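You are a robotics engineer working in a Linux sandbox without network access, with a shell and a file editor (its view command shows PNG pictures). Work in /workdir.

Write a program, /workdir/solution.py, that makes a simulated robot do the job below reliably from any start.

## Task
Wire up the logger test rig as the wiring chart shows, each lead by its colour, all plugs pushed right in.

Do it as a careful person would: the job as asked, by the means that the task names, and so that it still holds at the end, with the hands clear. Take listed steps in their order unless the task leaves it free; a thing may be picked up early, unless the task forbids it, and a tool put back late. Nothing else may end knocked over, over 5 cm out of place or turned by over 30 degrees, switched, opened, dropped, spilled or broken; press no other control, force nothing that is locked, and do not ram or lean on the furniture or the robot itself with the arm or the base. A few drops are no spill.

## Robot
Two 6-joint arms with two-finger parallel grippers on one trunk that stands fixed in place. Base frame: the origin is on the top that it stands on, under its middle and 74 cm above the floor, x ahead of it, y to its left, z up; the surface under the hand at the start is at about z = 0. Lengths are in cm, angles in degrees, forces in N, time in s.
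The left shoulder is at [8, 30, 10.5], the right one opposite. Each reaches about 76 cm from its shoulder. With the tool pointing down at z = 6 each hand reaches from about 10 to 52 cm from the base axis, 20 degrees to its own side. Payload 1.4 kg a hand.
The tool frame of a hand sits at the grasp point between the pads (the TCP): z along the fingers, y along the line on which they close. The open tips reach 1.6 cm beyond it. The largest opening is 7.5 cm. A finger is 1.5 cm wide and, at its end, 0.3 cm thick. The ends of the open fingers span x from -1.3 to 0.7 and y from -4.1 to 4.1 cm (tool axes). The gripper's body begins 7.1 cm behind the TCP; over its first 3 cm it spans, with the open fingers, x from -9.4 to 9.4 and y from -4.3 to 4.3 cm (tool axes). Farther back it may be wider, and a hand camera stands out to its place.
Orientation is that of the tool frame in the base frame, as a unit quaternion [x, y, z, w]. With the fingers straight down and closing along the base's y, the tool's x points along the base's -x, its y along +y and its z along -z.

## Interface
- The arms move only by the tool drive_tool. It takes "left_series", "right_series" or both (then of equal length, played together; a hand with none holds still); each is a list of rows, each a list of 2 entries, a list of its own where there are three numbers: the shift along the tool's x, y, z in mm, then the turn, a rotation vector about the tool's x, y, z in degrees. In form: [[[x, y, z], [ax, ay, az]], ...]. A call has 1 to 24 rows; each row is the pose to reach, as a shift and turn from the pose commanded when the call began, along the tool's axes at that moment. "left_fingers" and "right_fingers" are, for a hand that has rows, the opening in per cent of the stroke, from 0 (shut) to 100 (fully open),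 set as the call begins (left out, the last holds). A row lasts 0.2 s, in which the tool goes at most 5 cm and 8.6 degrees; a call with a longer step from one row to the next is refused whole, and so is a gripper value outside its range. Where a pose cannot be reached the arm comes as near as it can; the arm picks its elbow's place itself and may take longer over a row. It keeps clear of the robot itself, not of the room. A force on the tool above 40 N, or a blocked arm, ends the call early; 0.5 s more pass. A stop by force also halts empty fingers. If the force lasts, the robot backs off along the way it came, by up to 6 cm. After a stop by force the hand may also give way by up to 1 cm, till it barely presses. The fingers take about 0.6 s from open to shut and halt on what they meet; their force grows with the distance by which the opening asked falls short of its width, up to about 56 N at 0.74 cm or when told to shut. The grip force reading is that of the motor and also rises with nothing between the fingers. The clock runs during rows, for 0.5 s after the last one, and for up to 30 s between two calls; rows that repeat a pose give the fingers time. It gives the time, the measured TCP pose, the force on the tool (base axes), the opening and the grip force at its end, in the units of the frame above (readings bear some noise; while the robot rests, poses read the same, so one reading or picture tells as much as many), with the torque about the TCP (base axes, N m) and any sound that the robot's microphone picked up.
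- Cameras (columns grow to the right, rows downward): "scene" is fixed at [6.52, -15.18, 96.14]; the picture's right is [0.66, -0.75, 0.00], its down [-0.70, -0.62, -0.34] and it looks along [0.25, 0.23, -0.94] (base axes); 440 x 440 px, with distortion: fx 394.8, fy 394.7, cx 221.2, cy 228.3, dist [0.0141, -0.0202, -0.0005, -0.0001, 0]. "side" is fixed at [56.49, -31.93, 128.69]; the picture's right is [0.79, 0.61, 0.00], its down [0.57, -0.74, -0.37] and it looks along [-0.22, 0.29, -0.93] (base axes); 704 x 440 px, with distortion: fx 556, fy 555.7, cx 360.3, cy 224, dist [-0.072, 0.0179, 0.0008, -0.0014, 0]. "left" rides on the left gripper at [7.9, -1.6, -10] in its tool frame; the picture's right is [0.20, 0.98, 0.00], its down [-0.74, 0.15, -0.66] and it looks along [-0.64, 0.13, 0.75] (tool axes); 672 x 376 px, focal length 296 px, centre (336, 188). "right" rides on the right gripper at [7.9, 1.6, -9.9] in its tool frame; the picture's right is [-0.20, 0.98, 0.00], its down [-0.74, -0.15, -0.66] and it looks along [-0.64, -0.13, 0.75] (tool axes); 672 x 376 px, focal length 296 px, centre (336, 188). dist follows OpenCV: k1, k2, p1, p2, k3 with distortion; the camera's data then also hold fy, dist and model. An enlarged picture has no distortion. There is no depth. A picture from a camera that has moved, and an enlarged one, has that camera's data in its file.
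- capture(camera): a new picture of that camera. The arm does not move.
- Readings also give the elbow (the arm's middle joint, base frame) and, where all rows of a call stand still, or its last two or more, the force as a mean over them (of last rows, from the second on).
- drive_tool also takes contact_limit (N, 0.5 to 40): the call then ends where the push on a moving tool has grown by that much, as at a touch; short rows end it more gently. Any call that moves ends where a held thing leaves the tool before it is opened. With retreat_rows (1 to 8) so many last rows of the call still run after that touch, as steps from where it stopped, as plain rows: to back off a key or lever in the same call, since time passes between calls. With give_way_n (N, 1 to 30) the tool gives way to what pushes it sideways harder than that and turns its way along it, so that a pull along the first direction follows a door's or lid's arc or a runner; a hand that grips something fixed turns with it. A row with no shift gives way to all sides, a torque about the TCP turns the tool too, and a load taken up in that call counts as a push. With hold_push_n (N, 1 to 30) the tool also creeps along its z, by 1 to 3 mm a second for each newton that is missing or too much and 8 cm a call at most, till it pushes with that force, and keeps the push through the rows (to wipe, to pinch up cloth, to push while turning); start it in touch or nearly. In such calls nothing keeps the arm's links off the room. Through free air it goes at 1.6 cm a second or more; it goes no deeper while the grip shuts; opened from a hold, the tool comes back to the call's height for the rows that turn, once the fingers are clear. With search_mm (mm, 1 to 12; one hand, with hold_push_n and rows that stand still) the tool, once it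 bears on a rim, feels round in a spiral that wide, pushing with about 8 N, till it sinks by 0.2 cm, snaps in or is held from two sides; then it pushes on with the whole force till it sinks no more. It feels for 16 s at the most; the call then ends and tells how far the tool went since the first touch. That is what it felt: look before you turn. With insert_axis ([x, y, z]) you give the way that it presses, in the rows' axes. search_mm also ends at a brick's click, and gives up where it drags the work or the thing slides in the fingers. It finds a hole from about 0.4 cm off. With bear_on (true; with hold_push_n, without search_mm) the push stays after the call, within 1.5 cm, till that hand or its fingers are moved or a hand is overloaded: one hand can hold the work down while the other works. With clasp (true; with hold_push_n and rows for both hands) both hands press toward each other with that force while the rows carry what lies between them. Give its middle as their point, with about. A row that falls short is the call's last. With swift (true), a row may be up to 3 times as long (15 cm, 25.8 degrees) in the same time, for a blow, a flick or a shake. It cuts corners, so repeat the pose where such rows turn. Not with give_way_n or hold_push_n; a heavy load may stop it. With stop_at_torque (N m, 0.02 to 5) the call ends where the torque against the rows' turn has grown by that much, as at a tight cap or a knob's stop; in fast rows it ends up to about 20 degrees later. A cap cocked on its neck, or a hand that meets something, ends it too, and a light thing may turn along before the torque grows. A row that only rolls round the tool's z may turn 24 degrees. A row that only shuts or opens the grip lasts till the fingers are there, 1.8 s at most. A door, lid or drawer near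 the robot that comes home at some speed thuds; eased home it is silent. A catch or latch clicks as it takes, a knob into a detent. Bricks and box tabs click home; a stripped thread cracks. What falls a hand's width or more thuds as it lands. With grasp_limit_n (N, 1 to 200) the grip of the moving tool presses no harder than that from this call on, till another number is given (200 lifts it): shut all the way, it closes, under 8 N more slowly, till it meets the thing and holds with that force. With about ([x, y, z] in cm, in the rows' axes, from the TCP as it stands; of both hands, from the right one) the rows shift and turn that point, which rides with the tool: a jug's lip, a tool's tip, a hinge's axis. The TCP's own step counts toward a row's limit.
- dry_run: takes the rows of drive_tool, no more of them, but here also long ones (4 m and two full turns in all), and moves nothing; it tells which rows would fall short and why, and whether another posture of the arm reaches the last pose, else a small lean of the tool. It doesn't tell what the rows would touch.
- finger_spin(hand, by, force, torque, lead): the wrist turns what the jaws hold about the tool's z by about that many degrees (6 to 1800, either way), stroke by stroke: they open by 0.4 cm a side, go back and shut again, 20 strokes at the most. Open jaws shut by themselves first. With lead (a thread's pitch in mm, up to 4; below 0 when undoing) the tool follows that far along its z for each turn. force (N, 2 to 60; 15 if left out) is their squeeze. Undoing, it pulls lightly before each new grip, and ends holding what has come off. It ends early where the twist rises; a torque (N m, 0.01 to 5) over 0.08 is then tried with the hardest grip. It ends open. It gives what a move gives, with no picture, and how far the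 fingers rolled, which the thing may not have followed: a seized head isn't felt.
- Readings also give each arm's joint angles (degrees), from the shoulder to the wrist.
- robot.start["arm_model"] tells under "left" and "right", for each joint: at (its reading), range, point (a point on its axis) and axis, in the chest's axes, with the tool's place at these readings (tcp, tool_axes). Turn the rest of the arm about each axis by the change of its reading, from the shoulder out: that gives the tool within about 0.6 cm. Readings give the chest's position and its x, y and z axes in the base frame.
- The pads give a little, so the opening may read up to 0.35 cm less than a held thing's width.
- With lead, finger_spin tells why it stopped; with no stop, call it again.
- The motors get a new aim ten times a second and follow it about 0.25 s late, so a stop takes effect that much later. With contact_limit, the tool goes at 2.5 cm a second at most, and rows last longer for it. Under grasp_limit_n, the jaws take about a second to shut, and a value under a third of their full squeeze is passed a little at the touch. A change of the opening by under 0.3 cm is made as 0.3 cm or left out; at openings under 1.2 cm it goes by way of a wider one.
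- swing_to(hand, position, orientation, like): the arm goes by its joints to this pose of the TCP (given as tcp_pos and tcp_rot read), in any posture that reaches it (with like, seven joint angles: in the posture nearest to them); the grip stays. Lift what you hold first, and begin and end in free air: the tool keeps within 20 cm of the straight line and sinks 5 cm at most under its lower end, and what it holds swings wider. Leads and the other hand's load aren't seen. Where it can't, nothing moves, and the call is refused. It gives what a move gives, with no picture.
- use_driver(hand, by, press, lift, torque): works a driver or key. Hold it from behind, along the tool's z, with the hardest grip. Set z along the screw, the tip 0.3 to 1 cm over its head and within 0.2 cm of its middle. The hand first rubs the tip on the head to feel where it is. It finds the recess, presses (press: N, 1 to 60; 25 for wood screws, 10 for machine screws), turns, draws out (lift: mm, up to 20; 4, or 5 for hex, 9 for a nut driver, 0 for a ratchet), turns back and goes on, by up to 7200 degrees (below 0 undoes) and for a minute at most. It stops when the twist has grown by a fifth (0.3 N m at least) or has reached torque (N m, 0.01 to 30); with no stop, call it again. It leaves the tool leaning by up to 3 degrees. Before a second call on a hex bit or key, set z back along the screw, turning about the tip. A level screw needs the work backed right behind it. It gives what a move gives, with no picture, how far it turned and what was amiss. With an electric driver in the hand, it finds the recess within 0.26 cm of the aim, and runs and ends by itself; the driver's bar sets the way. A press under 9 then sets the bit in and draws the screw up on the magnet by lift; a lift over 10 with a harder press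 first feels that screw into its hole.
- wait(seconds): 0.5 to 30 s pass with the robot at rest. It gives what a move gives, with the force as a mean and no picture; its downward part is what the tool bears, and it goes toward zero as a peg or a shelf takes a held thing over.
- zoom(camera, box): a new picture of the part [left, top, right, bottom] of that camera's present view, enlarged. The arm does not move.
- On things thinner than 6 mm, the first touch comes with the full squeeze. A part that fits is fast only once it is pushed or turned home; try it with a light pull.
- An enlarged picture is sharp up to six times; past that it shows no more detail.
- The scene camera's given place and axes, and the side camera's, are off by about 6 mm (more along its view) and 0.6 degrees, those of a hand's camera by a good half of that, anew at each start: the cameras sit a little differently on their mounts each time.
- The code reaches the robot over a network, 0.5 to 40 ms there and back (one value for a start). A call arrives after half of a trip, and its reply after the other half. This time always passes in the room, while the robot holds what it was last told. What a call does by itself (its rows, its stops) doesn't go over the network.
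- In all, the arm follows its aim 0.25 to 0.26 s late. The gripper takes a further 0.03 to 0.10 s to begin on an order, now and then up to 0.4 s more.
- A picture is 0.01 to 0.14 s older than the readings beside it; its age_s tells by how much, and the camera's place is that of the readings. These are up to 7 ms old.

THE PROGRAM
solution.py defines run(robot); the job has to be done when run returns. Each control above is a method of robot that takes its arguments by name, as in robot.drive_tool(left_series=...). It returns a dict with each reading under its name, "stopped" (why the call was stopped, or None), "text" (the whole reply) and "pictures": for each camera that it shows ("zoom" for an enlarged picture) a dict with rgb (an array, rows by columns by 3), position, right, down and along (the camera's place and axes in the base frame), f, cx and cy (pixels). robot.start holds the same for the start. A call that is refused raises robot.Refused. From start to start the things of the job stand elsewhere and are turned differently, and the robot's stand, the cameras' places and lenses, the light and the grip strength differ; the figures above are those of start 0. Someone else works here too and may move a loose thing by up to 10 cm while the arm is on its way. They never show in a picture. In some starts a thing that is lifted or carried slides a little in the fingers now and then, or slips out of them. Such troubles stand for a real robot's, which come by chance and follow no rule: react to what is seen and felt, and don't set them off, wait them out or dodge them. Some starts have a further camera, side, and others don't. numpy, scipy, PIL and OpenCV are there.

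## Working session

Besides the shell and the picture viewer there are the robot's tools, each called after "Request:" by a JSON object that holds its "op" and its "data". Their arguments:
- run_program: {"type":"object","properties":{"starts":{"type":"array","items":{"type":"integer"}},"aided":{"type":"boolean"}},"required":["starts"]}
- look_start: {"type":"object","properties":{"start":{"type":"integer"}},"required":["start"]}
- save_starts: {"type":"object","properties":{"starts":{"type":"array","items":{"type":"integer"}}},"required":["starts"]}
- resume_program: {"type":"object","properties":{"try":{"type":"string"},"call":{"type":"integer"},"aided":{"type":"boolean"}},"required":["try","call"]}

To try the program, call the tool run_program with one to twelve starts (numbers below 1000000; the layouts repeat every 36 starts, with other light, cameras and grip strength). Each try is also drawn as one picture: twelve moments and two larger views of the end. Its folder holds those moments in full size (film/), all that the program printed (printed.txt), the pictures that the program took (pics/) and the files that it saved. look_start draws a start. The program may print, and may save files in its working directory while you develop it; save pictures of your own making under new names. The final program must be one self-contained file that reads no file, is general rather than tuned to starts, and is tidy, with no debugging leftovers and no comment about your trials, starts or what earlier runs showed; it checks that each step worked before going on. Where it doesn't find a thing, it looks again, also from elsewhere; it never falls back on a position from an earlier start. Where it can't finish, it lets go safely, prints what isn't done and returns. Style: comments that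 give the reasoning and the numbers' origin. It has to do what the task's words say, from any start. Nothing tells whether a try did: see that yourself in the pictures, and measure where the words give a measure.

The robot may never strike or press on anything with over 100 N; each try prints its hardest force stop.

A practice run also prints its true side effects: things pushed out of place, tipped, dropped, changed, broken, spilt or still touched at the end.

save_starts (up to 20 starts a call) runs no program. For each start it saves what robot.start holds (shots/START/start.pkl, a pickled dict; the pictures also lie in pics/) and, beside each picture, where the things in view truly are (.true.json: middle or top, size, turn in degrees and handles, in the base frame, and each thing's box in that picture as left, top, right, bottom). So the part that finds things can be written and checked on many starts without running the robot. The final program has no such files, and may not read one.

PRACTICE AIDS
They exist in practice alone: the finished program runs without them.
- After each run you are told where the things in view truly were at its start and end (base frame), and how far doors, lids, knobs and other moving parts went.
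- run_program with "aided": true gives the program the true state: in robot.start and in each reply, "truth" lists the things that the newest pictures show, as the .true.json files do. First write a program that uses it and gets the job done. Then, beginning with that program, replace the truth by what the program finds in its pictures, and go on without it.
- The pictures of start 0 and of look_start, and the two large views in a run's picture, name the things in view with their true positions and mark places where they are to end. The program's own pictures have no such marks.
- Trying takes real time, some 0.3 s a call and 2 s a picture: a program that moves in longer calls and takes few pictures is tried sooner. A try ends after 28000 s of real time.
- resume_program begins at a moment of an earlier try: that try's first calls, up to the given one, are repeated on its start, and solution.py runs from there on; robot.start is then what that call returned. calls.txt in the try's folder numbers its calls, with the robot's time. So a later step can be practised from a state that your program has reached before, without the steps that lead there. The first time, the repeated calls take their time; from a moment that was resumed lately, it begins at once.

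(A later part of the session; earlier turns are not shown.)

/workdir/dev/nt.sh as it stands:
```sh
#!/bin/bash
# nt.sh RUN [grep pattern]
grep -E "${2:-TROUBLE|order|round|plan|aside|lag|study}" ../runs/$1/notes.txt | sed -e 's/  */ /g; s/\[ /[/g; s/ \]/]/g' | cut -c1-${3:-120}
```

Request:
{"op": "run_program", "data": {"starts": [6,0], "aided": true}}

```text
start 6: the program ran to its end; ended at 122 s after 111 calls; force stops 0; side effects: none; picture: runs/020_start6/film.png
truly, at the start (base frame, cm): red patch lead middle [26.2, 15.9, 0.3]; red patch plug middle [37.6, 18.4, 0.6], turned -83.0 degrees; red patch plug middle [35.1, 14.4, 0.6], turned -77.0 degrees; black patch lead middle [27.9, -2.7, 0.3]; black patch plug middle [37.3, 1.9, 0.6], turned -75.0 degrees; black patch plug middle [38.4, -2.0, 0.6], turned -75.0 degrees; blue patch lead middle [26.7, 29.4, 0.3]; blue patch plug middle [37.0, 31.4, 0.6], turned -90.0 degrees; blue patch plug middle [37.0, 27.4, 0.6], turned -90.0 degrees; yellow patch lead middle [27.6, 11.2, 0.4]; yellow patch plug middle [37.1, 10.5, 0.6], turned -111.0 degrees; yellow patch plug middle [38.0, 6.9, 0.6], turned -105.0 degrees; green patch lead middle [42.1, -30.7, 0.3]; green patch plug middle [52.5, -29.1, 0.6], turned -92.0 degrees; green patch plug middle [52.4, -33.1, 0.6], turned -92.0 degrees; orange patch lead middle [28.1, -9.6, 0.3]
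truly, at the end (base frame, cm): red patch lead middle [26.2, 15.9, 0.3]; red patch plug middle [37.6, 18.4, 0.6], turned -83.0 degrees; red patch plug middle [35.1, 14.4, 0.6], turned -77.0 degrees; black patch lead middle [27.9, -2.7, 0.3]; black patch plug middle [37.3, 1.9, 0.6], turned -75.0 degrees; black patch plug middle [38.4, -2.0, 0.6], turned -75.0 degrees; blue patch lead middle [26.7, 29.4, 0.3]; blue patch plug middle [37.0, 31.4, 0.6], turned -90.0 degrees; blue patch plug middle [37.0, 27.4, 0.6], turned -90.0 degrees; yellow patch lead middle [27.6, 11.2, 0.4]; yellow patch plug middle [37.1, 10.5, 0.6], turned -111.0 degrees; yellow patch plug middle [38.0, 6.9, 0.6], turned -105.0 degrees; green patch lead middle [42.1, -30.7, 0.3]; green patch plug middle [52.5, -29.1, 0.6], turned -92.0 degrees; green patch plug middle [52.4, -33.1, 0.6], turned -92.0 degrees; orange patch lead middle [28.1, -9.6, 0.3]
Traceback (most recent call last):
  File "solution.py", line 1765, in run
    _run(rec)
    ~~~~^^^^^
  File "solution.py", line 1702, in run
    job.run()
    ~~~~~~~^^
  File "solution.py", line 1690, in run
    self.wire()
    ~~~~~~~~~^^
  File "solution.py", line 1685, in wire
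    self.attempt(self.advance, queue[0])
    ~~~~~~~~~~~~^^^^^^^^^^^^^^^^^^^^^^^^
  File "solution.py", line 1663, in attempt
    step(subject)
    ~~~~^^^^^^^^^
  File "solution.py", line 1654, in advance
    self.place_plug(colour)
    ~~~~~~~~~~~~~~~^^^^^^^^
  File "solution.py", line 1648, in place_plug
    self.push_home(socket, roll)
    ~~~~~~~~~~~~~~^^^^^^^^^^^^^^
  File "solution.py", line 1731, in _ph
    raise Done
<run_path>.Done

start 0: the program ran to its end; ended at 115 s after 114 calls; force stops 0; side effects: none; picture: runs/020_start0/film.png
truly, at the start (base frame, cm): red patch lead middle [26.1, 23.4, 0.3]; red patch plug middle [36.5, 24.6, 0.6], turned -95.0 degrees; red patch plug middle [36.2, 20.6, 0.6], turned -95.0 degrees; black patch lead middle [29.1, 7.3, 0.3]; black patch plug middle [39.5, 8.0, 0.6], turned -98.0 degrees; black patch plug middle [39.3, 4.0, 0.6], turned -99.0 degrees; blue patch lead middle [29.3, 32.4, 0.3]; blue patch plug middle [39.7, 34.4, 0.6], turned -90.0 degrees; blue patch plug middle [39.7, 30.4, 0.6], turned -90.0 degrees; yellow patch lead middle [26.5, 15.0, 0.3]; yellow patch plug middle [37.2, 16.4, 0.6], turned -87.0 degrees; yellow patch plug middle [36.3, 12.9, 0.6], turned -92.0 degrees; green patch lead middle [26.7, -19.4, 0.3]; green patch plug middle [37.2, -20.2, 0.6], turned -105.0 degrees; green patch plug middle [36.1, -24.1, 0.6], turned -105.0 degrees; orange patch lead middle [25.7, -3.8, 0.3]
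truly, at the end (base frame, cm): red patch lead middle [26.1, 23.4, 0.3]; red patch plug middle [36.5, 24.6, 0.6], turned -95.0 degrees; red patch plug middle [36.2, 20.6, 0.6], turned -95.0 degrees; black patch lead middle [29.1, 7.3, 0.3]; black patch plug middle [39.5, 8.0, 0.6], turned -98.0 degrees; black patch plug middle [39.3, 4.0, 0.6], turned -99.0 degrees; blue patch lead middle [29.3, 32.4, 0.3]; blue patch plug middle [39.7, 34.4, 0.6], turned -90.0 degrees; blue patch plug middle [39.7, 30.4, 0.6], turned -90.0 degrees; yellow patch lead middle [26.5, 15.0, 0.3]; yellow patch plug middle [37.2, 16.4, 0.6], turned -87.0 degrees; yellow patch plug middle [36.3, 12.9, 0.6], turned -92.0 degrees; green patch lead middle [33.7, -15.8, 1.5]; green patch plug middle [45.1, -17.9, 4.6], turned -90.0 degrees; green patch plug middle [37.3, -25.4, 0.6], turned -136.0 degrees; orange patch lead middle [25.7, -3.8, 0.3]
Traceback (most recent call last):
  File "solution.py", line 1765, in run
    _run(rec)
    ~~~~^^^^^
  File "solution.py", line 1702, in run
    job.run()
    ~~~~~~~^^
  File "solution.py", line 1690, in run
    self.wire()
    ~~~~~~~~~^^
  File "solution.py", line 1685, in wire
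    self.attempt(self.advance, queue[0])
    ~~~~~~~~~~~~^^^^^^^^^^^^^^^^^^^^^^^^
  File "solution.py", line 1663, in attempt
    step(subject)
    ~~~~^^^^^^^^^
  File "solution.py", line 1654, in advance
    self.place_plug(colour)
    ~~~~~~~~~~~~~~~^^^^^^^^
  File "solution.py", line 1648, in place_plug
    self.push_home(socket, roll)
    ~~~~~~~~~~~~~~^^^^^^^^^^^^^^
  File "solution.py", line 1731, in _ph
    raise Done
<run_path>.Done
```

```bash
cd /workdir/dev; for s in 6 0; do ./nt.sh 020_start$s 'push|inspect| in ' 110; done
```

```text
72 in 0.75 [-0.04 0.14]
73 push single [9] [0.88 -0.06 0.17] [-12.4, -1.7, -0.9] 6.49
74 push single [11] [1.01 -0.07 0.2] [-15.2, -3.0, 0.2] 8.15
75 push single [13] [1.47 -0.07 0.25] snap [-14.1, -0.5, 0.9] 9.26
76 push single [15] [1.5 -0.09 0.26] [-15.8, -3.3, -1.1] 10.18
77 push single [17] [1.01 -0.07 0.08] stopped in row 1 (right hand): the arm was bl
79 push single2 [4] [1.17 -0.15 0.11] [-6.4, 1.5, 1.6] 2.84
80 push single2 [8] [1.39 -0.06 0.17] [-11.4, 0.5, 0.8] 5.88
81 push single2 [12] [1.47 -0.11 0.28] [-13.9, -0.1, -1.4] 8.66
82 push single2 [16] [1.57 -0.14 0.28] [-19.8, -2.4, 1.3] 10.98
83 push single2 [19] [1.03 -0.01 0.07] stopped in row 1 (right hand): the arm was bl
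85 push double [4, 5] [1.22 -0.09 0.14] [-7.6, -0.8, 1.0] 3.64
86 push double [9, 10] [1.4 -0.1 0.21] [-11.1, -0.3, 2.4] 6.95
87 push double [12, 13] [1.49 -0.09 0.27] [-13.3, 0.1, 0.2] 8.93
88 push double [14, 15] [1.53 -0.1 0.29] [-15.9, -1.0, 0.5] 10.25
89 push double [16, 17] [1.6 -0.17 0.33] [-18.1, -3.5, -2.4] 11.53
90 push double [18, 19] [1.07 -0.1 0.08] stopped in row 2 (right hand): the arm was bl
92 push ramp [3, 6, 9, 11, 13, 15, 17, 19, 21] [1.06 0.02 0.08] stopped in row 9 (right hand): the arm was bl
94 push jab [4, 8] [1.43 -0.16 0.18] [-11.8, -2.1, -0.6] 5.85
95 push jab [12, 16, 12, 8] [1.39 -0.18 0.19] [-8.3, 0.0, 0.3] 5.43
96 push jab [12, 16, 19, 14, 9] [1.41 -0.16 0.21] [-8.4, -0.1, -1.2] 6.31
97 push jab [13, 17, 21, 16, 11] [1.47 -0.16 0.21] [-11.7, -0.1, 2.1] 7.62
99 push still [4, 8] [1.43 -0.18 0.18] [-10.5, -1.2, 0.1] 5.63
100 push still [12] [1.52 -0.17 0.28] [-12.0, 1.4, 0.1] 8.59
101 push still [12, 12, 12, 12] [1.5 -0.18 0.22] [-14.3, -0.3, -0.4] 8.33
102 push still [14] [1.55 -0.18 0.31] [-13.9, 0.3, -1.1] 9.94
103 push still [14, 14, 14, 14] [1.54 -0.19 0.26] [-14.6, -0.4, 0.8] 9.68
104 push still [16] [1.57 -0.16 0.32] [-18.0, -0.8, -2.9] 11.27
105 push still [16, 16, 16, 16] [1.57 -0.18 0.31] [-15.8, -1.0, -0.5] 10.99
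111 inspect LOGGER PPS 1.32 0.88 0.99
71 in 0.85 [-0.09 0.15]
72 push single [9] [1.01 -0.11 0.19] [-10.9, 0.5, 2.2] 6.71
73 push single [11] [1.1 -0.14 0.21] [-15.5, 0.2, -0.6] 8.47
74 push single [13] [1.16 -0.14 0.24] [-15.5, -0.8, 1.1] 9.53
75 push single [15] [1.58 -0.14 0.27] snap [-15.1, 0.9, 1.9] 10.38
76 push single [17] [1.65 -0.21 0.32] [-17.9, -2.2, -3.5] 12.07
77 push single [19] [1.14 -0.17 0.05] stopped in row 1 (right hand): the arm was bl
79 push single2 [4] [1.25 -0.09 0.14] [-5.8, 0.9, -0.6] 3.48
80 push single2 [8] [1.45 -0.11 0.2] [-8.8, 1.2, -0.9] 5.81
81 push single2 [12] [1.55 -0.14 0.25] [-14.4, 0.7, -1.9] 8.84
82 push single2 [16] [1.64 -0.14 0.32] [-17.2, 0.0, -3.4] 11.70
83 push single2 [19] [1.14 -0.06 0.05] stopped in row 1 (right hand): the arm was bl
85 push double [4, 5] [1.33 -0.2 0.12] [-8.5, -0.7, -0.9] 3.75
86 push double [9, 10] [1.54 -0.18 0.2] [-12.2, -2.3, -1.7] 7.12
87 push double [12, 13] [1.61 -0.15 0.26] [-13.0, 1.2, 0.6] 9.36
88 push double [14, 15] [1.14 -0.16 0.04] stopped in row 2 (right hand): the arm was bl
90 push ramp [3, 6, 9, 11, 13, 15, 17, 19, 21] [3.05 -0.23 0.39] stopped in row 9 (right hand): the arm was bl
92 push jab [4, 8] [3.2 -0.23 0.57] [-3.3, -1.5, -8.5] 4.82
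93 push jab [12, 16, 12, 8] [3.17 -0.28 0.53] [0.6, -1.4, -7.9] 4.88
94 push jab [12, 16, 19, 14, 9] [3.22 -0.29 0.57] [-1.4, -1.6, -11.1] 5.53
95 push jab [13, 17, 21, 16, 11] [3.5 -0.37 0.71] [0.3, -0.4, -10.4] 6.72
97 push still [4, 8] [3.31 -0.32 0.64] [-0.5, 1.0, -5.9] 4.07
98 push still [12] [3.4 -0.36 0.7] [-3.9, -0.1, -6.5] 6.83
99 push still [12, 12, 12, 12] [3.4 -0.37 0.7] [-3.4, -1.1, -6.0] 6.84
100 push still [14] [3.44 -0.39 0.76] [-3.5, -1.2, -9.0] 8.22
101 push still [14, 14, 14, 14] [3.44 -0.38 0.74] [-5.5, -0.7, -7.3] 8.23
102 push still [16] [3.2 -0.41 0.47] stopped in row 1 (right hand): the arm was bl
108 inspect RECEIVER RX 1.25 0.27 0.46
111 inspect RECEIVER RX 1.35 0.29 0.48
114 inspect RECEIVER RX 0.75 0.31 0.44
```

```bash
cd /workdir/dev; ls; wc -l p*.py rec.py; cat mk.sh
```

```text
L.py
build.sh
cal0.pkl
cal12.pkl
cal5.pkl
errmodel.py
errmodel2.py
errmodel_g.py
feat.pkl
geo.py
kin.py
lg.py
mk.sh
mont.py
nt.sh
old
ortho.py
p1_base.py
p2_arm.py
p3_rig.py
p4_see.py
p5_grip.py
p6_job.py
plane0.pkl
plane12.pkl
plane5.pkl
rec.py
sfm.py
sfm0.pkl
sfm0b.pkl
sfm12.pkl
sfm12b.pkl
sfm5.pkl
sfm5b.pkl
show.py
sift_ba.py
sm.sh
sv_13.pkl
sv_17.pkl
sv_20.pkl
sv_26.pkl
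sv_29.pkl
sv_33.pkl
sv_34.pkl
sv_4.pkl
sv_7.pkl
t_b.py
t_blk.py
t_c.py
t_cal.py
t_cl.py
t_col.py
t_dims.py
t_dims2.py
t_f.py
t_f2.py
t_fric.py
t_g.py
t_geo.py
t_h.py
t_k.py
t_lp.py
t_m.py
t_ord.py
t_p.py
t_push.py
t_q.py
t_r.py
t_sp.py
tab.py
trueposes.pkl
v
x1.py
x2.py
x3.py
x4.py
x5.py
x6.py
x7.py
x8.py
x9.py
  170 p1_base.py
  240 p2_arm.py
  197 p3_rig.py
  408 p4_see.py
  230 p5_grip.py
  463 p6_job.py
   39 rec.py
 1747 total
#!/bin/bash
cd /workdir/dev; ./build.sh p1_base.py p2_arm.py p3_rig.py p4_see.py p5_grip.py p6_job.py rec.py; python3 -m pyflakes ../solution.py 2>/dev/null; python3 -c "import ast;ast.parse(open('/workdir/solution.py').read())"
```

```bash
cd /workdir/dev; cat p1_base.py p2_arm.py
```

```text
import collections
import contextlib
import copy
import functools
import itertools

import cv2
import numpy as np
from scipy import ndimage
from scipy.spatial import KDTree
from scipy.spatial.transform import Rotation

# ---------------------------------------------------------------------------------------------
# The things of the job. Lengths are in cm; the sizes were measured in hand-camera pictures.
# ---------------------------------------------------------------------------------------------

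# All places are given in the rig's frame: x into the sockets, y to the left along their row, z up
# from the bench, with the origin under the logger's middle socket.
# Sockets are 3.4 apart within a unit and 5.8 across units.
SOCKETS = {
    'SUPPLY PWR': 28.6, 'SUPPLY GND': 25.2, 'SENSOR SDA': 19.4, 'SENSOR SCL': 16.0,
    'LOGGER PWR': 10.2, 'LOGGER GND': 6.8, 'LOGGER SDA': 3.4, 'LOGGER SCL': 0.0,
    'LOGGER TX': -3.4, 'LOGGER RX': -6.8, 'LOGGER PPS': -10.2,
    'RECEIVER TX': -16.0, 'RECEIVER RX': -19.4, 'RECEIVER PPS': -22.8}
SOCKET_Z = 4.6
RIG_BOX = np.array([[-0.05, -25.3, 0], [10, 31.1, 8.3]])      # the four units; their base plate is 0.5 wider
SCREWS_Y = (21.3, 14.1, 12.1, -12.1, -14.1, -24.7)   # lower corners of the three dark fronts
SCREW_Z = 1.4
LANDMARKS = np.array([[0, y, SOCKET_Z] for y in SOCKETS.values()] + [[-0.025, y, SCREW_Z] for y in SCREWS_Y])

# The wiring chart that stands behind the rig, line by line.
CHART = {
    'red': ('SUPPLY PWR', 'LOGGER PWR'),
    'black': ('SUPPLY GND', 'LOGGER GND'),
    'blue': ('SENSOR SDA', 'LOGGER SDA'),
    'yellow': ('SENSOR SCL', 'LOGGER SCL'),
    'green': ('LOGGER TX', 'RECEIVER RX'),
    'orange': ('LOGGER RX', 'RECEIVER TX'),
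    'white': ('LOGGER PPS', 'RECEIVER PPS')}
COLOUR_OF = {socket: colour for colour, sockets in CHART.items() for socket in sockets}
OTHER_END = {one: other for sockets in CHART.values() for one, other in (sockets, sockets[::-1])}

HANDS = ('left', 'right')


class Trouble(Exception):
    """A step did not work out. The job then tidies up, looks again and tries anew."""


# ---------------------------------------------------------------------------------------------
# Geometry. Poses are 4 x 4 matrices.
# ---------------------------------------------------------------------------------------------

def rot(vector):
    """Rotation matrix of a rotation vector in degrees."""
    return cv2.Rodrigues(np.radians(np.asarray(vector, float)))[0]


def rotvec(matrix):
    return Rotation.from_matrix(matrix).as_rotvec(degrees=True)


def pose(position=(0, 0, 0), rotation=np.eye(3)):
    T = np.eye(4)
    T[:3, :3], T[:3, 3] = rotation, position
    return T


def inv(T):
    return pose(-T[:3, :3].T @ T[:3, 3], T[:3, :3].T)


def apply(T, points):
    return np.asarray(points, float) @ T[:3, :3].T + T[:3, 3]


def shifted(T, by):
    return pose(T[:3, 3] + by, T[:3, :3])


def nudge(values):
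    """The pose of a shift (cm) and a rotation vector (degrees)."""
    return pose(values[:3], rot(values[3:]))


def difference(A, B):
    """Shift and rotation vector, in the axes that both are given in, that take pose B to pose A."""
    return np.r_[A[:3, 3] - B[:3, 3], rotvec(A[:3, :3] @ B[:3, :3].T)]


def heading(T):
    """Direction of a frame's x axis seen from above, in degrees."""
    return np.degrees(np.arctan2(T[1, 0], T[0, 0]))


def wrap(angle):
    return (angle + 180) % 360 - 180


def route(start, ends, step, turn):
    """Poses along straight lines through `ends`, at most `step` cm and `turn` degrees apart."""
    path = [start]
    for end in ends:
        start, way = path[-1], difference(end, path[-1])
        count = int(max(np.linalg.norm(way[:3]) / step, np.linalg.norm(way[3:]) / turn)) + 1
        path += [pose(start[:3, 3] + way[:3] * k / count, rot(way[3:] * k / count) @ start[:3, :3])
                 for k in range(1, count + 1)]
    return path[1:]


def tool_axes(yaw, tilt):
    """Fingers down, closing across the heading `yaw`, their tips leaning ahead by `tilt`."""
    return rot([0, 0, yaw]) @ rot([0, -tilt, 0]) @ np.diag([-1.0, 1.0, -1.0])


class View:
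    """One hand-camera picture, with the arm's state and the best estimate of where it was taken."""

    def __init__(self, picture, arm):
        self.rgb = np.ascontiguousarray(picture['rgb'])
        self.arm, self.joints, self.opening, self.filled = arm, arm.joints, arm.opening, set(arm.filled)
        self.f = picture['f']
        # The given centre counts from the picture's corner, arrays count from its first pixel's middle.
        self.centre = np.array([picture['cx'], picture['cy']]) - 0.5
        axes = np.stack([picture['right'], picture['down'], picture['along']], axis=1)
        self.read = pose(picture['position'], Rotation.from_matrix(axes).as_matrix())
        self.lash = arm.lash
        self.T = arm.camera_of(self)

    def shares(self):
        return paint_shares(self.rgb, self.arm.wood)

    def tones(self):
        """The square root evens out the edges of dark and of bright things."""
        return cv2.GaussianBlur(np.sqrt(self.rgb.astype(np.float32)), (0, 0), 0.8)

    def blind(self):
        return blind(self)

    def project(self, points, T=None):
        local = apply(inv(self.T if T is None else T), points)
        return local[..., :2] / np.maximum(local[..., 2:], 0.5) * self.f + self.centre

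    def rays(self, pixels):
        pixels = np.asarray(pixels, float)
        return np.concatenate([(pixels - self.centre) / self.f, np.ones_like(pixels[..., :1])], -1) @ self.T[:3, :3].T

    def slopes(self, points):
        """How the points' pixels move per cm that the points move: an array of 2 x 3 matrices."""
        local = apply(inv(self.T), points)
        J = np.zeros((len(local), 2, 3))
        J[:, 0, 0] = J[:, 1, 1] = 1
        J[:, :, 2] = -local[:, :2] / local[:, 2:]
        return (J * (self.f / local[:, 2])[:, None, None]) @ self.T[:3, :3].T

    def inside(self, pixels, margin=0):
        size = np.array(self.rgb.shape[1::-1])
        return ((pixels >= margin) & (pixels <= size - 1 - margin)).all(axis=-1)

    def flatten(self, image, origin, across, down, size):
        """The picture as it would look printed on the plane origin + column * across + row * down."""
        K = np.array([[self.f, 0, self.centre[0]], [0, self.f, self.centre[1]], [0, 0, 1]])
        H = K @ self.T[:3, :3].T @ np.stack([across, down, origin - self.T[:3, 3]], axis=1)
        flat = cv2.warpPerspective(image, H, size, flags=cv2.INTER_LINEAR | cv2.WARP_INVERSE_MAP)
        columns, rows = np.meshgrid(np.arange(size[0]), np.arange(size[1]))
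        flat[H[2, 0] * columns + H[2, 1] * rows + H[2, 2] < 1] = 0      # behind the camera
        return flat


# ---------------------------------------------------------------------------------------------
# The arms
# ---------------------------------------------------------------------------------------------

class Arm:
    """Kinematics and motion of one arm, in true poses rather than in those that the motors read.

    `errors` holds what lies between the two, and is fitted to pictures by Calibration.
    """
    JOINTS = [0, 1, 3, 4, 5, 6]     # the readings list seven joints, of which the third is fixed
    BASE, OFFSETS, SAG, MOUNT = slice(0, 6), slice(6, 12), slice(12, 15), slice(15, 21)
    # BASE: the robot's place (cm) and turn (degrees) in the rig's frame. OFFSETS: of each joint
    # (degrees). SAG: of the three lifting joints (degrees per N m). MOUNT: the camera's shift and
    # turn on the hand. The spreads follow the robot's data sheet.
    USUAL = np.r_[-45, np.zeros(11), 0.04, 0.07, 0.25, np.zeros(6)]
    SPREAD = np.r_[50, 50, 0.6, 1.0, 1.0, 20, 0.1, 1.0, 1.0, 2.0, 2.0, 2.0, 0.02, 0.03, 0.1,
                   0.25, 0.25, 0.4, 0.35, 0.35, 0.35]
    # Measured on the arm: free play of the first joint to either side (degrees), how far each joint
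    # trails its command through friction (degrees), and the joints' stiffness (N m per radian).
    LASH = 0.16
    FRICTION = np.array([0.2, 0.42, 0.4, 0.35, 0.3, 0.25])
    STIFFNESS = np.array([80, 80, 80, 10, 10, 10])
    TRIM = np.array([0, -0.1, -0.15, 0, 0, 0])      # first guess of what offsets the droop (degrees)
    STRAIN = np.array([2, 2, 2, 5, 5, 5])           # how far some 6 N at the fingertips bend the joints

    def __init__(self, robot, name, filled):
        self.robot, self.name = robot, name
        self.filled = filled        # the job's set of sockets with a plug in them: these look different
        self.side = 1 if name == 'left' else -1
        model, chest = robot.start['arm_model'][name], np.array(robot.start['chest position'])
        self.zero = np.array(model['at'])[self.JOINTS]
        self.limits = np.array(model['range'])[self.JOINTS]
        self.points = np.array(model['point'])[self.JOINTS] + chest
        axes = np.array(model['axis'])[self.JOINTS]
        self.axes = axes / np.linalg.norm(axes, axis=1, keepdims=True)
        tool = Rotation.from_matrix(np.array(model['tool_axes']).T).as_matrix()
        self.tool_at_zero = pose(np.array(model['tcp']) + chest, tool)
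        self.errors = self.USUAL.copy()
        self.trim, self.strain = self.TRIM.copy(), 0
        self.calibration, self.wood = Calibration(self), None
        self.joints, self.lash = self.zero, 0.0
        self.take(robot.start)
        self.aim = self.read        # the pose last commanded, on which the next rows build
        self.meant = self.joints    # the joint readings that were meant by it
        self.lens = View(robot.start['pictures'][name], self)
        self.mount = inv(self.read) @ self.lens.read

    def take(self, reply):
        name, before = self.name, self.joints
        self.reply = reply
        self.opening = reply[name + '_width']
        # The joints are given to 0.1 degrees only; the tool's pose, given to 0.01 cm, sharpens them.
        read = pose(reply[name + '_tcp_pos'], Rotation.from_quat(reply[name + '_tcp_rot']).as_matrix())
        joints = np.array(reply[name + '_joint angles'])[self.JOINTS]
        now, J = self.jacobian(joints)
        weights = 1 / np.repeat([0.012, 0.06], 3)
        J, miss = weights[:, None] * J, weights * difference(read, now)
        self.joints = joints + np.linalg.solve(J.T @ J + np.eye(6) / 0.04 ** 2, J.T @ miss)
        self.read = self.chain(self.joints)[0]
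        self.lash = float(np.clip(self.lash + before[0] - self.joints[0], -self.LASH, self.LASH))

    # -- kinematics

    def chain(self, joints):
        """The tool's pose in the base frame, and each joint's axis and a point on it."""
        T, axes, points = np.eye(4), [], []
        for axis, point, angle in zip(self.axes, self.points, joints - self.zero):
            axes.append(T[:3, :3] @ axis)
            points.append(T[:3, :3] @ point + T[:3, 3])
            R = rot(axis * angle)
            T = T @ pose(point - R @ point, R)
        return T @ self.tool_at_zero, np.array(axes), np.array(points)

    def jacobian(self, joints):
        """The tool's pose, and its shift (cm) and turn (degrees) per degree of each joint."""
        T, axes, points = self.chain(joints)
        return T, np.hstack([np.radians(np.cross(axes, T[:3, 3] - points)), axes]).T

    def gravity(self, joints):
        """Torque of the arm's own weight on the three lifting joints (N m).

        The masses (kg) of upper arm, forearm and hand are rough: the sag per N m is fitted.
        """
        T, axes, points = self.chain(joints)
        loads = [((points[1] + points[2]) / 2, 1.2), ((points[2] + points[3]) / 2, 1.0),
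                 (0.7 * points[4] + 0.3 * T[:3, 3], 1.2)]
        levers = [sum(mass * (middle - points[j]) for middle, mass in loads[j - 1:]) for j in (1, 2, 3)]
        return 0.0981 * np.cross(axes[1:4], levers)[:, 2] * -1

    def true_joints(self, joints, lash):
        return joints + self.errors[self.OFFSETS] + np.r_[lash, self.errors[self.SAG] * self.gravity(joints), 0, 0]

    @property
    def base(self):
        return nudge(self.errors[self.BASE])

    @property
    def tool(self):
        return self.base @ self.chain(self.true_joints(self.joints, self.lash))[0]

    @property
    def goal(self):
        return self.base @ self.chain(self.true_joints(self.meant, self.lash))[0]

    @property
    def camera_on_tool(self):
        return self.mount @ nudge(self.errors[self.MOUNT])

    def camera_of(self, view):
        hand = self.base @ self.chain(self.true_joints(view.joints, view.lash))[0]
        return hand @ inv(self.chain(view.joints)[0]) @ view.read @ nudge(self.errors[self.MOUNT])

    def solve(self, T, joints=None):
        """The joint readings at which the tool truly is at T, and what they miss it by.

        The miss is in cm, with 3 degrees counting as 1 cm.
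        """
        joints = self.joints if joints is None else joints
        goal, weights = inv(self.base) @ T, np.repeat([1, 1 / 3], 3)
        for _ in range(50):
            now, J = self.jacobian(self.true_joints(joints, self.lash))
            J, miss = weights[:, None] * J, weights * difference(goal, now)
            step = np.linalg.solve(J.T @ J + 1e-4 * np.eye(6), J.T @ miss)
            joints, before = np.clip(joints + step * 25 / max(25, np.abs(step).max()), *self.limits.T), joints
            if np.abs(joints - before).max() < 0.003:
                break
        return joints, np.linalg.norm(miss)

    def kept_out(self, T):
        """The pose, moved outward if it has the hand's camera within 9 cm of the arm's own foot.

        The robot stops it at 7.5 cm, by its readings.
        """
        away = apply(inv(self.base) @ T, self.mount[:3, 3]) - self.points[0] * [1, 1, 0]
        needed, radius = np.sqrt(max(9 ** 2 - max(away[2] - 11, 0) ** 2, 0)), np.hypot(*away[:2])
        return shifted(T, self.base[:3, :2] @ away[:2] * (needed / radius - 1)) if needed > radius else T

    def reaches(self, T):
        """Whether the arm gets to a pose with 2 degrees to spare at every joint."""
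        if self.kept_out(T) is not T:
            return False
        joints, miss = self.solve(T, self.zero)
        return miss < 0.05 and min((joints - self.limits[:, 0]).min(), (self.limits[:, 1] - joints).min()) > 2

    def leaning(self, position, yaw=0, tilt=4):
        """The most upright pose at this place, from `tilt` on, that the arm reaches; else None."""
        poses = (pose(position, tool_axes(yaw, t)) for t in range(tilt, 50, 4))
        return next(filter(self.reaches, poses), None)

    def yielding(self, joints, push, point):
        """How far the joints give when the hand pushes with `push` N along x at a point."""
        T, J = self.jacobian(joints)
        force = self.base[0, :3] * push
        moment = np.cross(apply(inv(self.base), point) - T[:3, 3], force)
        return np.degrees((np.degrees(J[:3].T @ force) + J[3:].T @ moment) / 100 / self.STIFFNESS)

    # -- senses and motion

    def look(self, within=1.0):
        """A whole picture. The landmarks in it refine the arm's errors and tell the first joint's play."""
        view = View(self.robot.capture(camera=self.name)['pictures'][self.name], self)
        if self.calibration.add(view, within):
            self.lash = float(np.clip(self.lash + view.play[0], -2 * self.LASH, 2 * self.LASH))
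        return view

    def zoom(self, point, width):
        """An enlarged picture that is `width` cm wide at the point."""
        camera = self.tool @ self.camera_on_tool
        size = np.array(self.lens.rgb.shape[1::-1])
        half = size / 2 * np.clip(width * self.lens.f / np.linalg.norm(point - camera[:3, 3]) / size[0], 1 / 6, 1)
        middle = np.clip(self.lens.project(point, camera), half, size - half)
        box = [int(v) for v in np.r_[middle - half, middle + half]]
        return View(self.robot.zoom(camera=self.name, box=box)['pictures']['zoom'], self)

    def play(self, poses, opening=None):
        """Commands these poses of the base frame, one a row, and notes what was heard meanwhile."""
        options = {} if opening is None else {self.name + '_fingers': float(opening / 7.5 * 100)}
        poses, self.heard = route(self.aim, poses, 4.8, 8.3), ''      # a row's limits: 5 cm, 8.6 degrees
        for first in range(0, len(poses), 24):      # 24 rows fit in a call
            part = poses[first:first + 24]
            local = [inv(self.aim) @ T for T in part]
            rows = [[(10 * T[:3, 3]).tolist(), rotvec(T[:3, :3]).tolist()] for T in local]
            self.take(self.robot.drive_tool(**{self.name + '_series': rows}, **options))
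            self.heard += str(self.reply.get('heard', ''))
            if self.reply['stopped'] or 'out of reach' in self.reply['text']:
                self.aim, self.meant = self.read, self.joints
                raise Trouble(self.reply['stopped'] or 'a pose was out of reach')
            self.aim = part[-1]

    def follow(self, poses, pushes=None, point=None, opening=None):
        """Takes the tool through true poses, one a row, pushing along x at `point` with `pushes` N.

        Each joint is commanded ahead by its friction, and by what the push will bend it back.
        """
        joints, lash, lead, commands = self.joints, self.lash, np.zeros(6), []
        for k, T in enumerate(poses):
            before, joints = joints, self.solve(T, joints)[0]
            way = np.tanh((joints - before) / 0.04)
            lead = lead * (1 - np.abs(way)) + way * self.FRICTION
            lash = lash * (1 - abs(way[0])) - way[0] * self.LASH
            goal = joints + [self.lash - lash, 0, 0, 0, 0, 0]
            bend = 0 if pushes is None else self.yielding(goal, pushes[k], point)
            commands.append(self.chain(goal + self.trim + self.strain + lead + bend)[0])
        self.meant = joints
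        self.play(commands, opening)
        return goal - self.joints

    def move(self, *targets, step=3.0, opening=None, strain=0):
        """Goes through true poses in straight lines, `step` cm a row. Gives how far it ends from the last (cm)."""
        self.strain = strain
        poses = [self.kept_out(T) for T in route(self.goal, targets, step, 6) + [targets[-1]]]
        miss = self.follow(poses, opening=opening)
        lag = np.linalg.norm(difference(self.tool, poses[-1])[:3])
        if lag < 0.5 and not np.any(strain):       # nothing holds the hand back, so the miss tells of the droop
            self.trim = np.clip(self.trim + 0.2 * np.clip(miss, -0.4, 0.4), -0.6, 0.6)
        return lag

    def settle(self, T, within=0.12):
        """Gets to within about a millimetre of a pose: each try scatters by that much.

        Where a lead holds the hand off, the joints are commanded beyond the pose, till the next plain move.
        """
        for _ in range(5):
            lag = self.move(T, step=0.5, strain=self.strain)
            if lag < within:
                break
            if lag > 0.3:
                self.strain = np.clip(self.strain + 0.8 * (self.meant - self.joints), -self.STRAIN, self.STRAIN)

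    def fingers(self, opening):
        self.play([self.aim] * 3, opening)

    def swing(self, T):
        """Goes to a true pose by the joints. Unlike rows, this sets the command to a known pose."""
        self.meant = self.solve(T, self.zero)[0]
        self.aim = self.chain(self.meant)[0]
        self.take(self.robot.swing_to(hand=self.name, position=self.aim[:3, 3].tolist(),
                                      orientation=Rotation.from_matrix(self.aim[:3, :3]).as_quat().tolist()))
```

```bash
cd /workdir/dev; cat p3_rig.py
```

```text
# ---------------------------------------------------------------------------------------------
# Finding the rig, and the arms' errors with it
# ---------------------------------------------------------------------------------------------

FRONT_SCALE = 16        # px per cm at which the rig's front is searched


def ring_pattern(levels, radius, blur):
    """A round pattern whose brightness is given as (out to this radius, level) pairs."""
    half = int(radius * FRONT_SCALE)
    fine = (np.arange(-4 * half - 2, 4 * half + 2) + 0.5) / (4 * FRONT_SCALE)
    distance = np.hypot(*np.meshgrid(fine, fine))
    pattern = np.select([distance < reach for reach, _ in levels], [level for _, level in levels])
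    pattern = cv2.resize(pattern.astype(np.float32), (2 * half + 1,) * 2, interpolation=cv2.INTER_AREA)
    return cv2.GaussianBlur(pattern, (0, 0), blur * FRONT_SCALE)


def socket_pattern(on_white, blur, size=1.0):
    """A black disc of radius 0.78 with a bright rim, and a bright ring round the 0.22 hole."""
    levels = [(0.22, 0.1), (0.30, 0.6), (0.78, 0.0), (0.87, 0.8), (9, 0.9 if on_white else 0.2)]
    return ring_pattern([(reach * size, level) for reach, level in levels], 1.15 * size, blur)


def front_picture(view, origin, height):
    """Grey picture of an upright plane 90 cm wide from its top left corner, and a pixel's place."""
    across, down = np.array([0, -1, 0]) / FRONT_SCALE, np.array([0, 0, -1]) / FRONT_SCALE
    grey = cv2.cvtColor(view.rgb, cv2.COLOR_RGB2GRAY).astype(np.float32)
    # Smoothed to the search's own scale, so that thin rings do not fall between its pixels.
    nearest = abs(origin[0] - view.T[0, 3]) + 3
    grey = cv2.GaussianBlur(grey, (0, 0), max(0.3, 0.4 * view.f / nearest / FRONT_SCALE))
    flat = view.flatten(grey, origin, across, down, (90 * FRONT_SCALE, int(height * FRONT_SCALE)))
    return flat, lambda column, row: origin + column * across + row * down


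def peak(scores, row, column):
    """Place of a maximum to a fraction of a pixel, from a parabola through its neighbours."""
    def vertex(a, b, c):
        return 0.5 * (a - c) / min(a - 2 * b + c, -1e-6)
    return column + vertex(*scores[row, column - 1:column + 2]), row + vertex(*scores[row - 1:row + 2, column])


def socket_candidates(view):
    """Pixels that look like sockets on an upright front somewhere ahead of the robot."""
    # Any plane will do: a wrong one only changes the sockets' size.
    flat, place = front_picture(view, np.array([view.T[0, 3] + 25, view.T[1, 3] + 45, 16]), 26)
    best = np.zeros(flat.shape, np.float32)
    for size, on_white in itertools.product((0.65, 0.75, 0.87, 1.0, 1.15, 1.32, 1.52), (False, True)):
        pattern = socket_pattern(on_white, 0.06, size)
        half = len(pattern) // 2
        scores = cv2.matchTemplate(flat, pattern, cv2.TM_CCOEFF_NORMED)
        best = np.maximum(best, np.pad(scores, half))
    dark = cv2.erode(flat, np.ones((13, 13))) < 0.45 * np.median(view.rgb)     # not the wood's grain
    rows, columns = np.nonzero((best == ndimage.maximum_filter(best, 21)) & (best > 0.6) & dark)
    pixels = view.project(np.array([place(c, r) for r, c in zip(rows, columns)]).reshape(-1, 3))
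    return pixels[view.inside(pixels, 5)]


def match_row(view):
    """Names the sockets in a picture by their uneven spacing; gives [(index, pixel)].

    Rays through sockets, cut at the sockets' height, give the row as seen from above, but for a
    distortion that comes of the camera's unknown error. So the row is grown from two neighbours,
    each further socket being expected from the last few.
    """
    pixels = socket_candidates(view)
    rays = view.rays(pixels)
    pixels, rays = pixels[rays[:, 2] < -0.1], rays[rays[:, 2] < -0.1]
    spots = (view.T[:3, 3] + rays * ((SOCKET_Z - view.T[2, 3]) / rays[:, 2:])) @ [1, 1j, 0]
    row = LANDMARKS[:len(SOCKETS), 1]
    guesses = []
    for a, b in itertools.permutations(range(len(spots)), 2):
        span = (spots[a] - spots[b]) / 3.4j
        if not 0.7 < abs(span) < 1.4 or abs(np.angle(span, deg=True)) > 25:
            continue
        for first in np.flatnonzero(np.diff(row) > -4):
            hits = {first: a, first + 1: b}
            for index in sorted(set(range(len(row))) - set(hits), key=lambda i: abs(i - first - 0.5)):
                near, *_, far = sorted(hits, key=lambda i: abs(i - index))[:3]
                share = (row[index] - row[near]) / (row[near] - row[far])
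                gaps = np.abs(spots[hits[near]] + share * (spots[hits[near]] - spots[hits[far]]) - spots)
                if gaps.min() < min(0.2 + 0.05 * abs(row[index] - row[near]), 0.7):
                    hits[index] = gaps.argmin()
            guesses.append(set(hits.items()))
    best = max(guesses, key=len, default=set())
    rival = max((len(guess) for guess in guesses if not guess & best), default=0)
    return [(index, pixels[k]) for index, k in best] if len(best) >= max(8, rival + 2) else []


def find_landmarks(view, within):
    """Sockets and screws no farther than `within` from where they are expected: [(index, pixel)]."""
    top = SOCKET_Z + 3.5
    flat, place = front_picture(view, np.array([0, 45, top]), top + 2)
    found = []
    for index, mark in enumerate(LANDMARKS):
        ray = mark - view.T[:3, 3]
        distance = np.linalg.norm(ray)
        if ray[0] / distance < 0.45 or not view.inside(view.project(mark), 1.2 * view.f / distance):
            continue
        blur = max(0.04, 0.6 * distance / view.f)       # the lens spreads a point over about a pixel
        if index < len(SOCKETS):
            if list(SOCKETS)[index] in view.filled:
                continue
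            pattern, least = socket_pattern(index < 2, blur), 0.72
        else:
            pattern, least = ring_pattern([(0.24, 1.0), (9, 0.0)], 0.45, blur), 0.8
        half = len(pattern) // 2
        reach = half + int(within * FRONT_SCALE) + 1
        column, row = round((45 - mark[1]) * FRONT_SCALE), round((top - mark[2]) * FRONT_SCALE)
        scores = cv2.matchTemplate(flat[row - reach:row + reach + 1, column - reach:column + reach + 1],
                                   pattern, cv2.TM_CCOEFF_NORMED)
        r, c = np.unravel_index(scores.argmax(), scores.shape)
        if scores[r, c] > least and 0 < min(r, c) and max(r, c) < len(scores) - 1:
            c, r = peak(scores, r, c)
            found.append((index, view.project(place(column - reach + half + c, row - reach + half + r))))
    return found


class Calibration:
    """Fits one arm's errors, and with them its place before the rig, to all landmarks it has seen."""
    # Each picture is off a little on its own (degrees at each joint): play, and the readings' rounding.
    PLAY = np.array([0.08, 0.03, 0.03, 0.06, 0.06, 0.06])

    def __init__(self, arm):
        self.arm = arm
        self.sightings = []

    def linearise(self, view, found):
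        """Pixel residuals of a view's landmarks, and their slopes by the arm's errors."""
        arm = self.arm
        view.T, base = arm.camera_of(view), arm.base
        marks = LANDMARKS[[index for index, _ in found]]
        _, axes, points = arm.chain(arm.true_joints(view.joints, view.lash))

        def turns(axes, points):
            return np.radians(np.cross(axes[None], marks[:, None] - points))

        def shifts(axes):
            return np.broadcast_to(axes, (len(marks), 3, 3))

        joints = turns(axes @ base[:3, :3].T, apply(base, points))
        camera = view.T[:3, :3].T
        motions = np.concatenate([shifts(np.eye(3)), turns(np.eye(3), base[:3, 3]), joints,
                                  joints[:, 1:4] * arm.gravity(view.joints)[:, None],
                                  shifts(camera), turns(camera, view.T[:3, 3])], axis=1)
        slopes = -view.slopes(marks) @ motions.transpose(0, 2, 1)
        return (view.project(marks) - [pixel for _, pixel in found]).ravel(), slopes.reshape(2 * len(marks), -1)

    def weights(self, view, residuals, slopes, noise):
        """Inverse covariance of a view's residuals: pixel noise plus play, outliers counting less."""
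        play = slopes[:, Arm.OFFSETS] * self.PLAY
        spread = np.full(len(residuals), noise * np.sqrt(view.f / 296))
        for _ in range(3):
            W = np.linalg.inv(np.diag(spread ** 2) + play @ play.T)
            own = np.linalg.norm((spread ** 2 * (W @ residuals)).reshape(-1, 2), axis=1).repeat(2)
            spread = np.maximum(spread, own / 1.5)
        return W

    def fit(self, sightings, noises):
        """One Gauss-Newton step for each pixel noise given: a large one first keeps the steps tame."""
        arm = self.arm
        for noise in noises:
            H = np.diag(Arm.SPREAD ** -2.0)
            g = H @ (arm.errors - Arm.USUAL)
            for view, found in sightings:
                residuals, slopes = self.linearise(view, found)
                weighted = slopes.T @ self.weights(view, residuals, slopes, noise)
                H, g = H + weighted @ slopes, g + weighted @ residuals
            arm.errors = arm.errors - np.linalg.solve(H, g)

    def place(self, view, found):
        """Sets the view's pose, with the share of its residuals that is the play's."""
        arm = self.arm
        residuals, slopes = self.linearise(view, found)
        weights = self.weights(view, residuals, slopes, 0.15)
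        view.play = -self.PLAY ** 2 * (slopes[:, Arm.OFFSETS].T @ weights @ residuals)
        joints = arm.true_joints(view.joints, view.lash)
        view.T = arm.base @ arm.chain(joints + view.play)[0] @ inv(arm.base @ arm.chain(joints)[0]) @ view.T

    def add(self, view, within):
        """Takes in a view's landmarks, if it shows any. The first view needs no guess of the rig's place."""
        if not self.sightings:
            row = match_row(view)
            if not row:
                return False
            self.fit([(view, row)], (100, 100, 100, 2, 2, 2))
            view.T, within = self.arm.camera_of(view), 0.8
        found = find_landmarks(view, within)
        if len(found) < (3 if len(self.sightings) < 6 else 1):
            return False
        kept = copy.copy(view)
        kept.rgb = None     # only its geometry is needed from here on
        self.sightings.append((kept, found))
        self.fit(self.sightings, (3, 0.15, 0.15) if len(self.sightings) < 8 else (0.15,))
        self.place(view, found)
        return True
```

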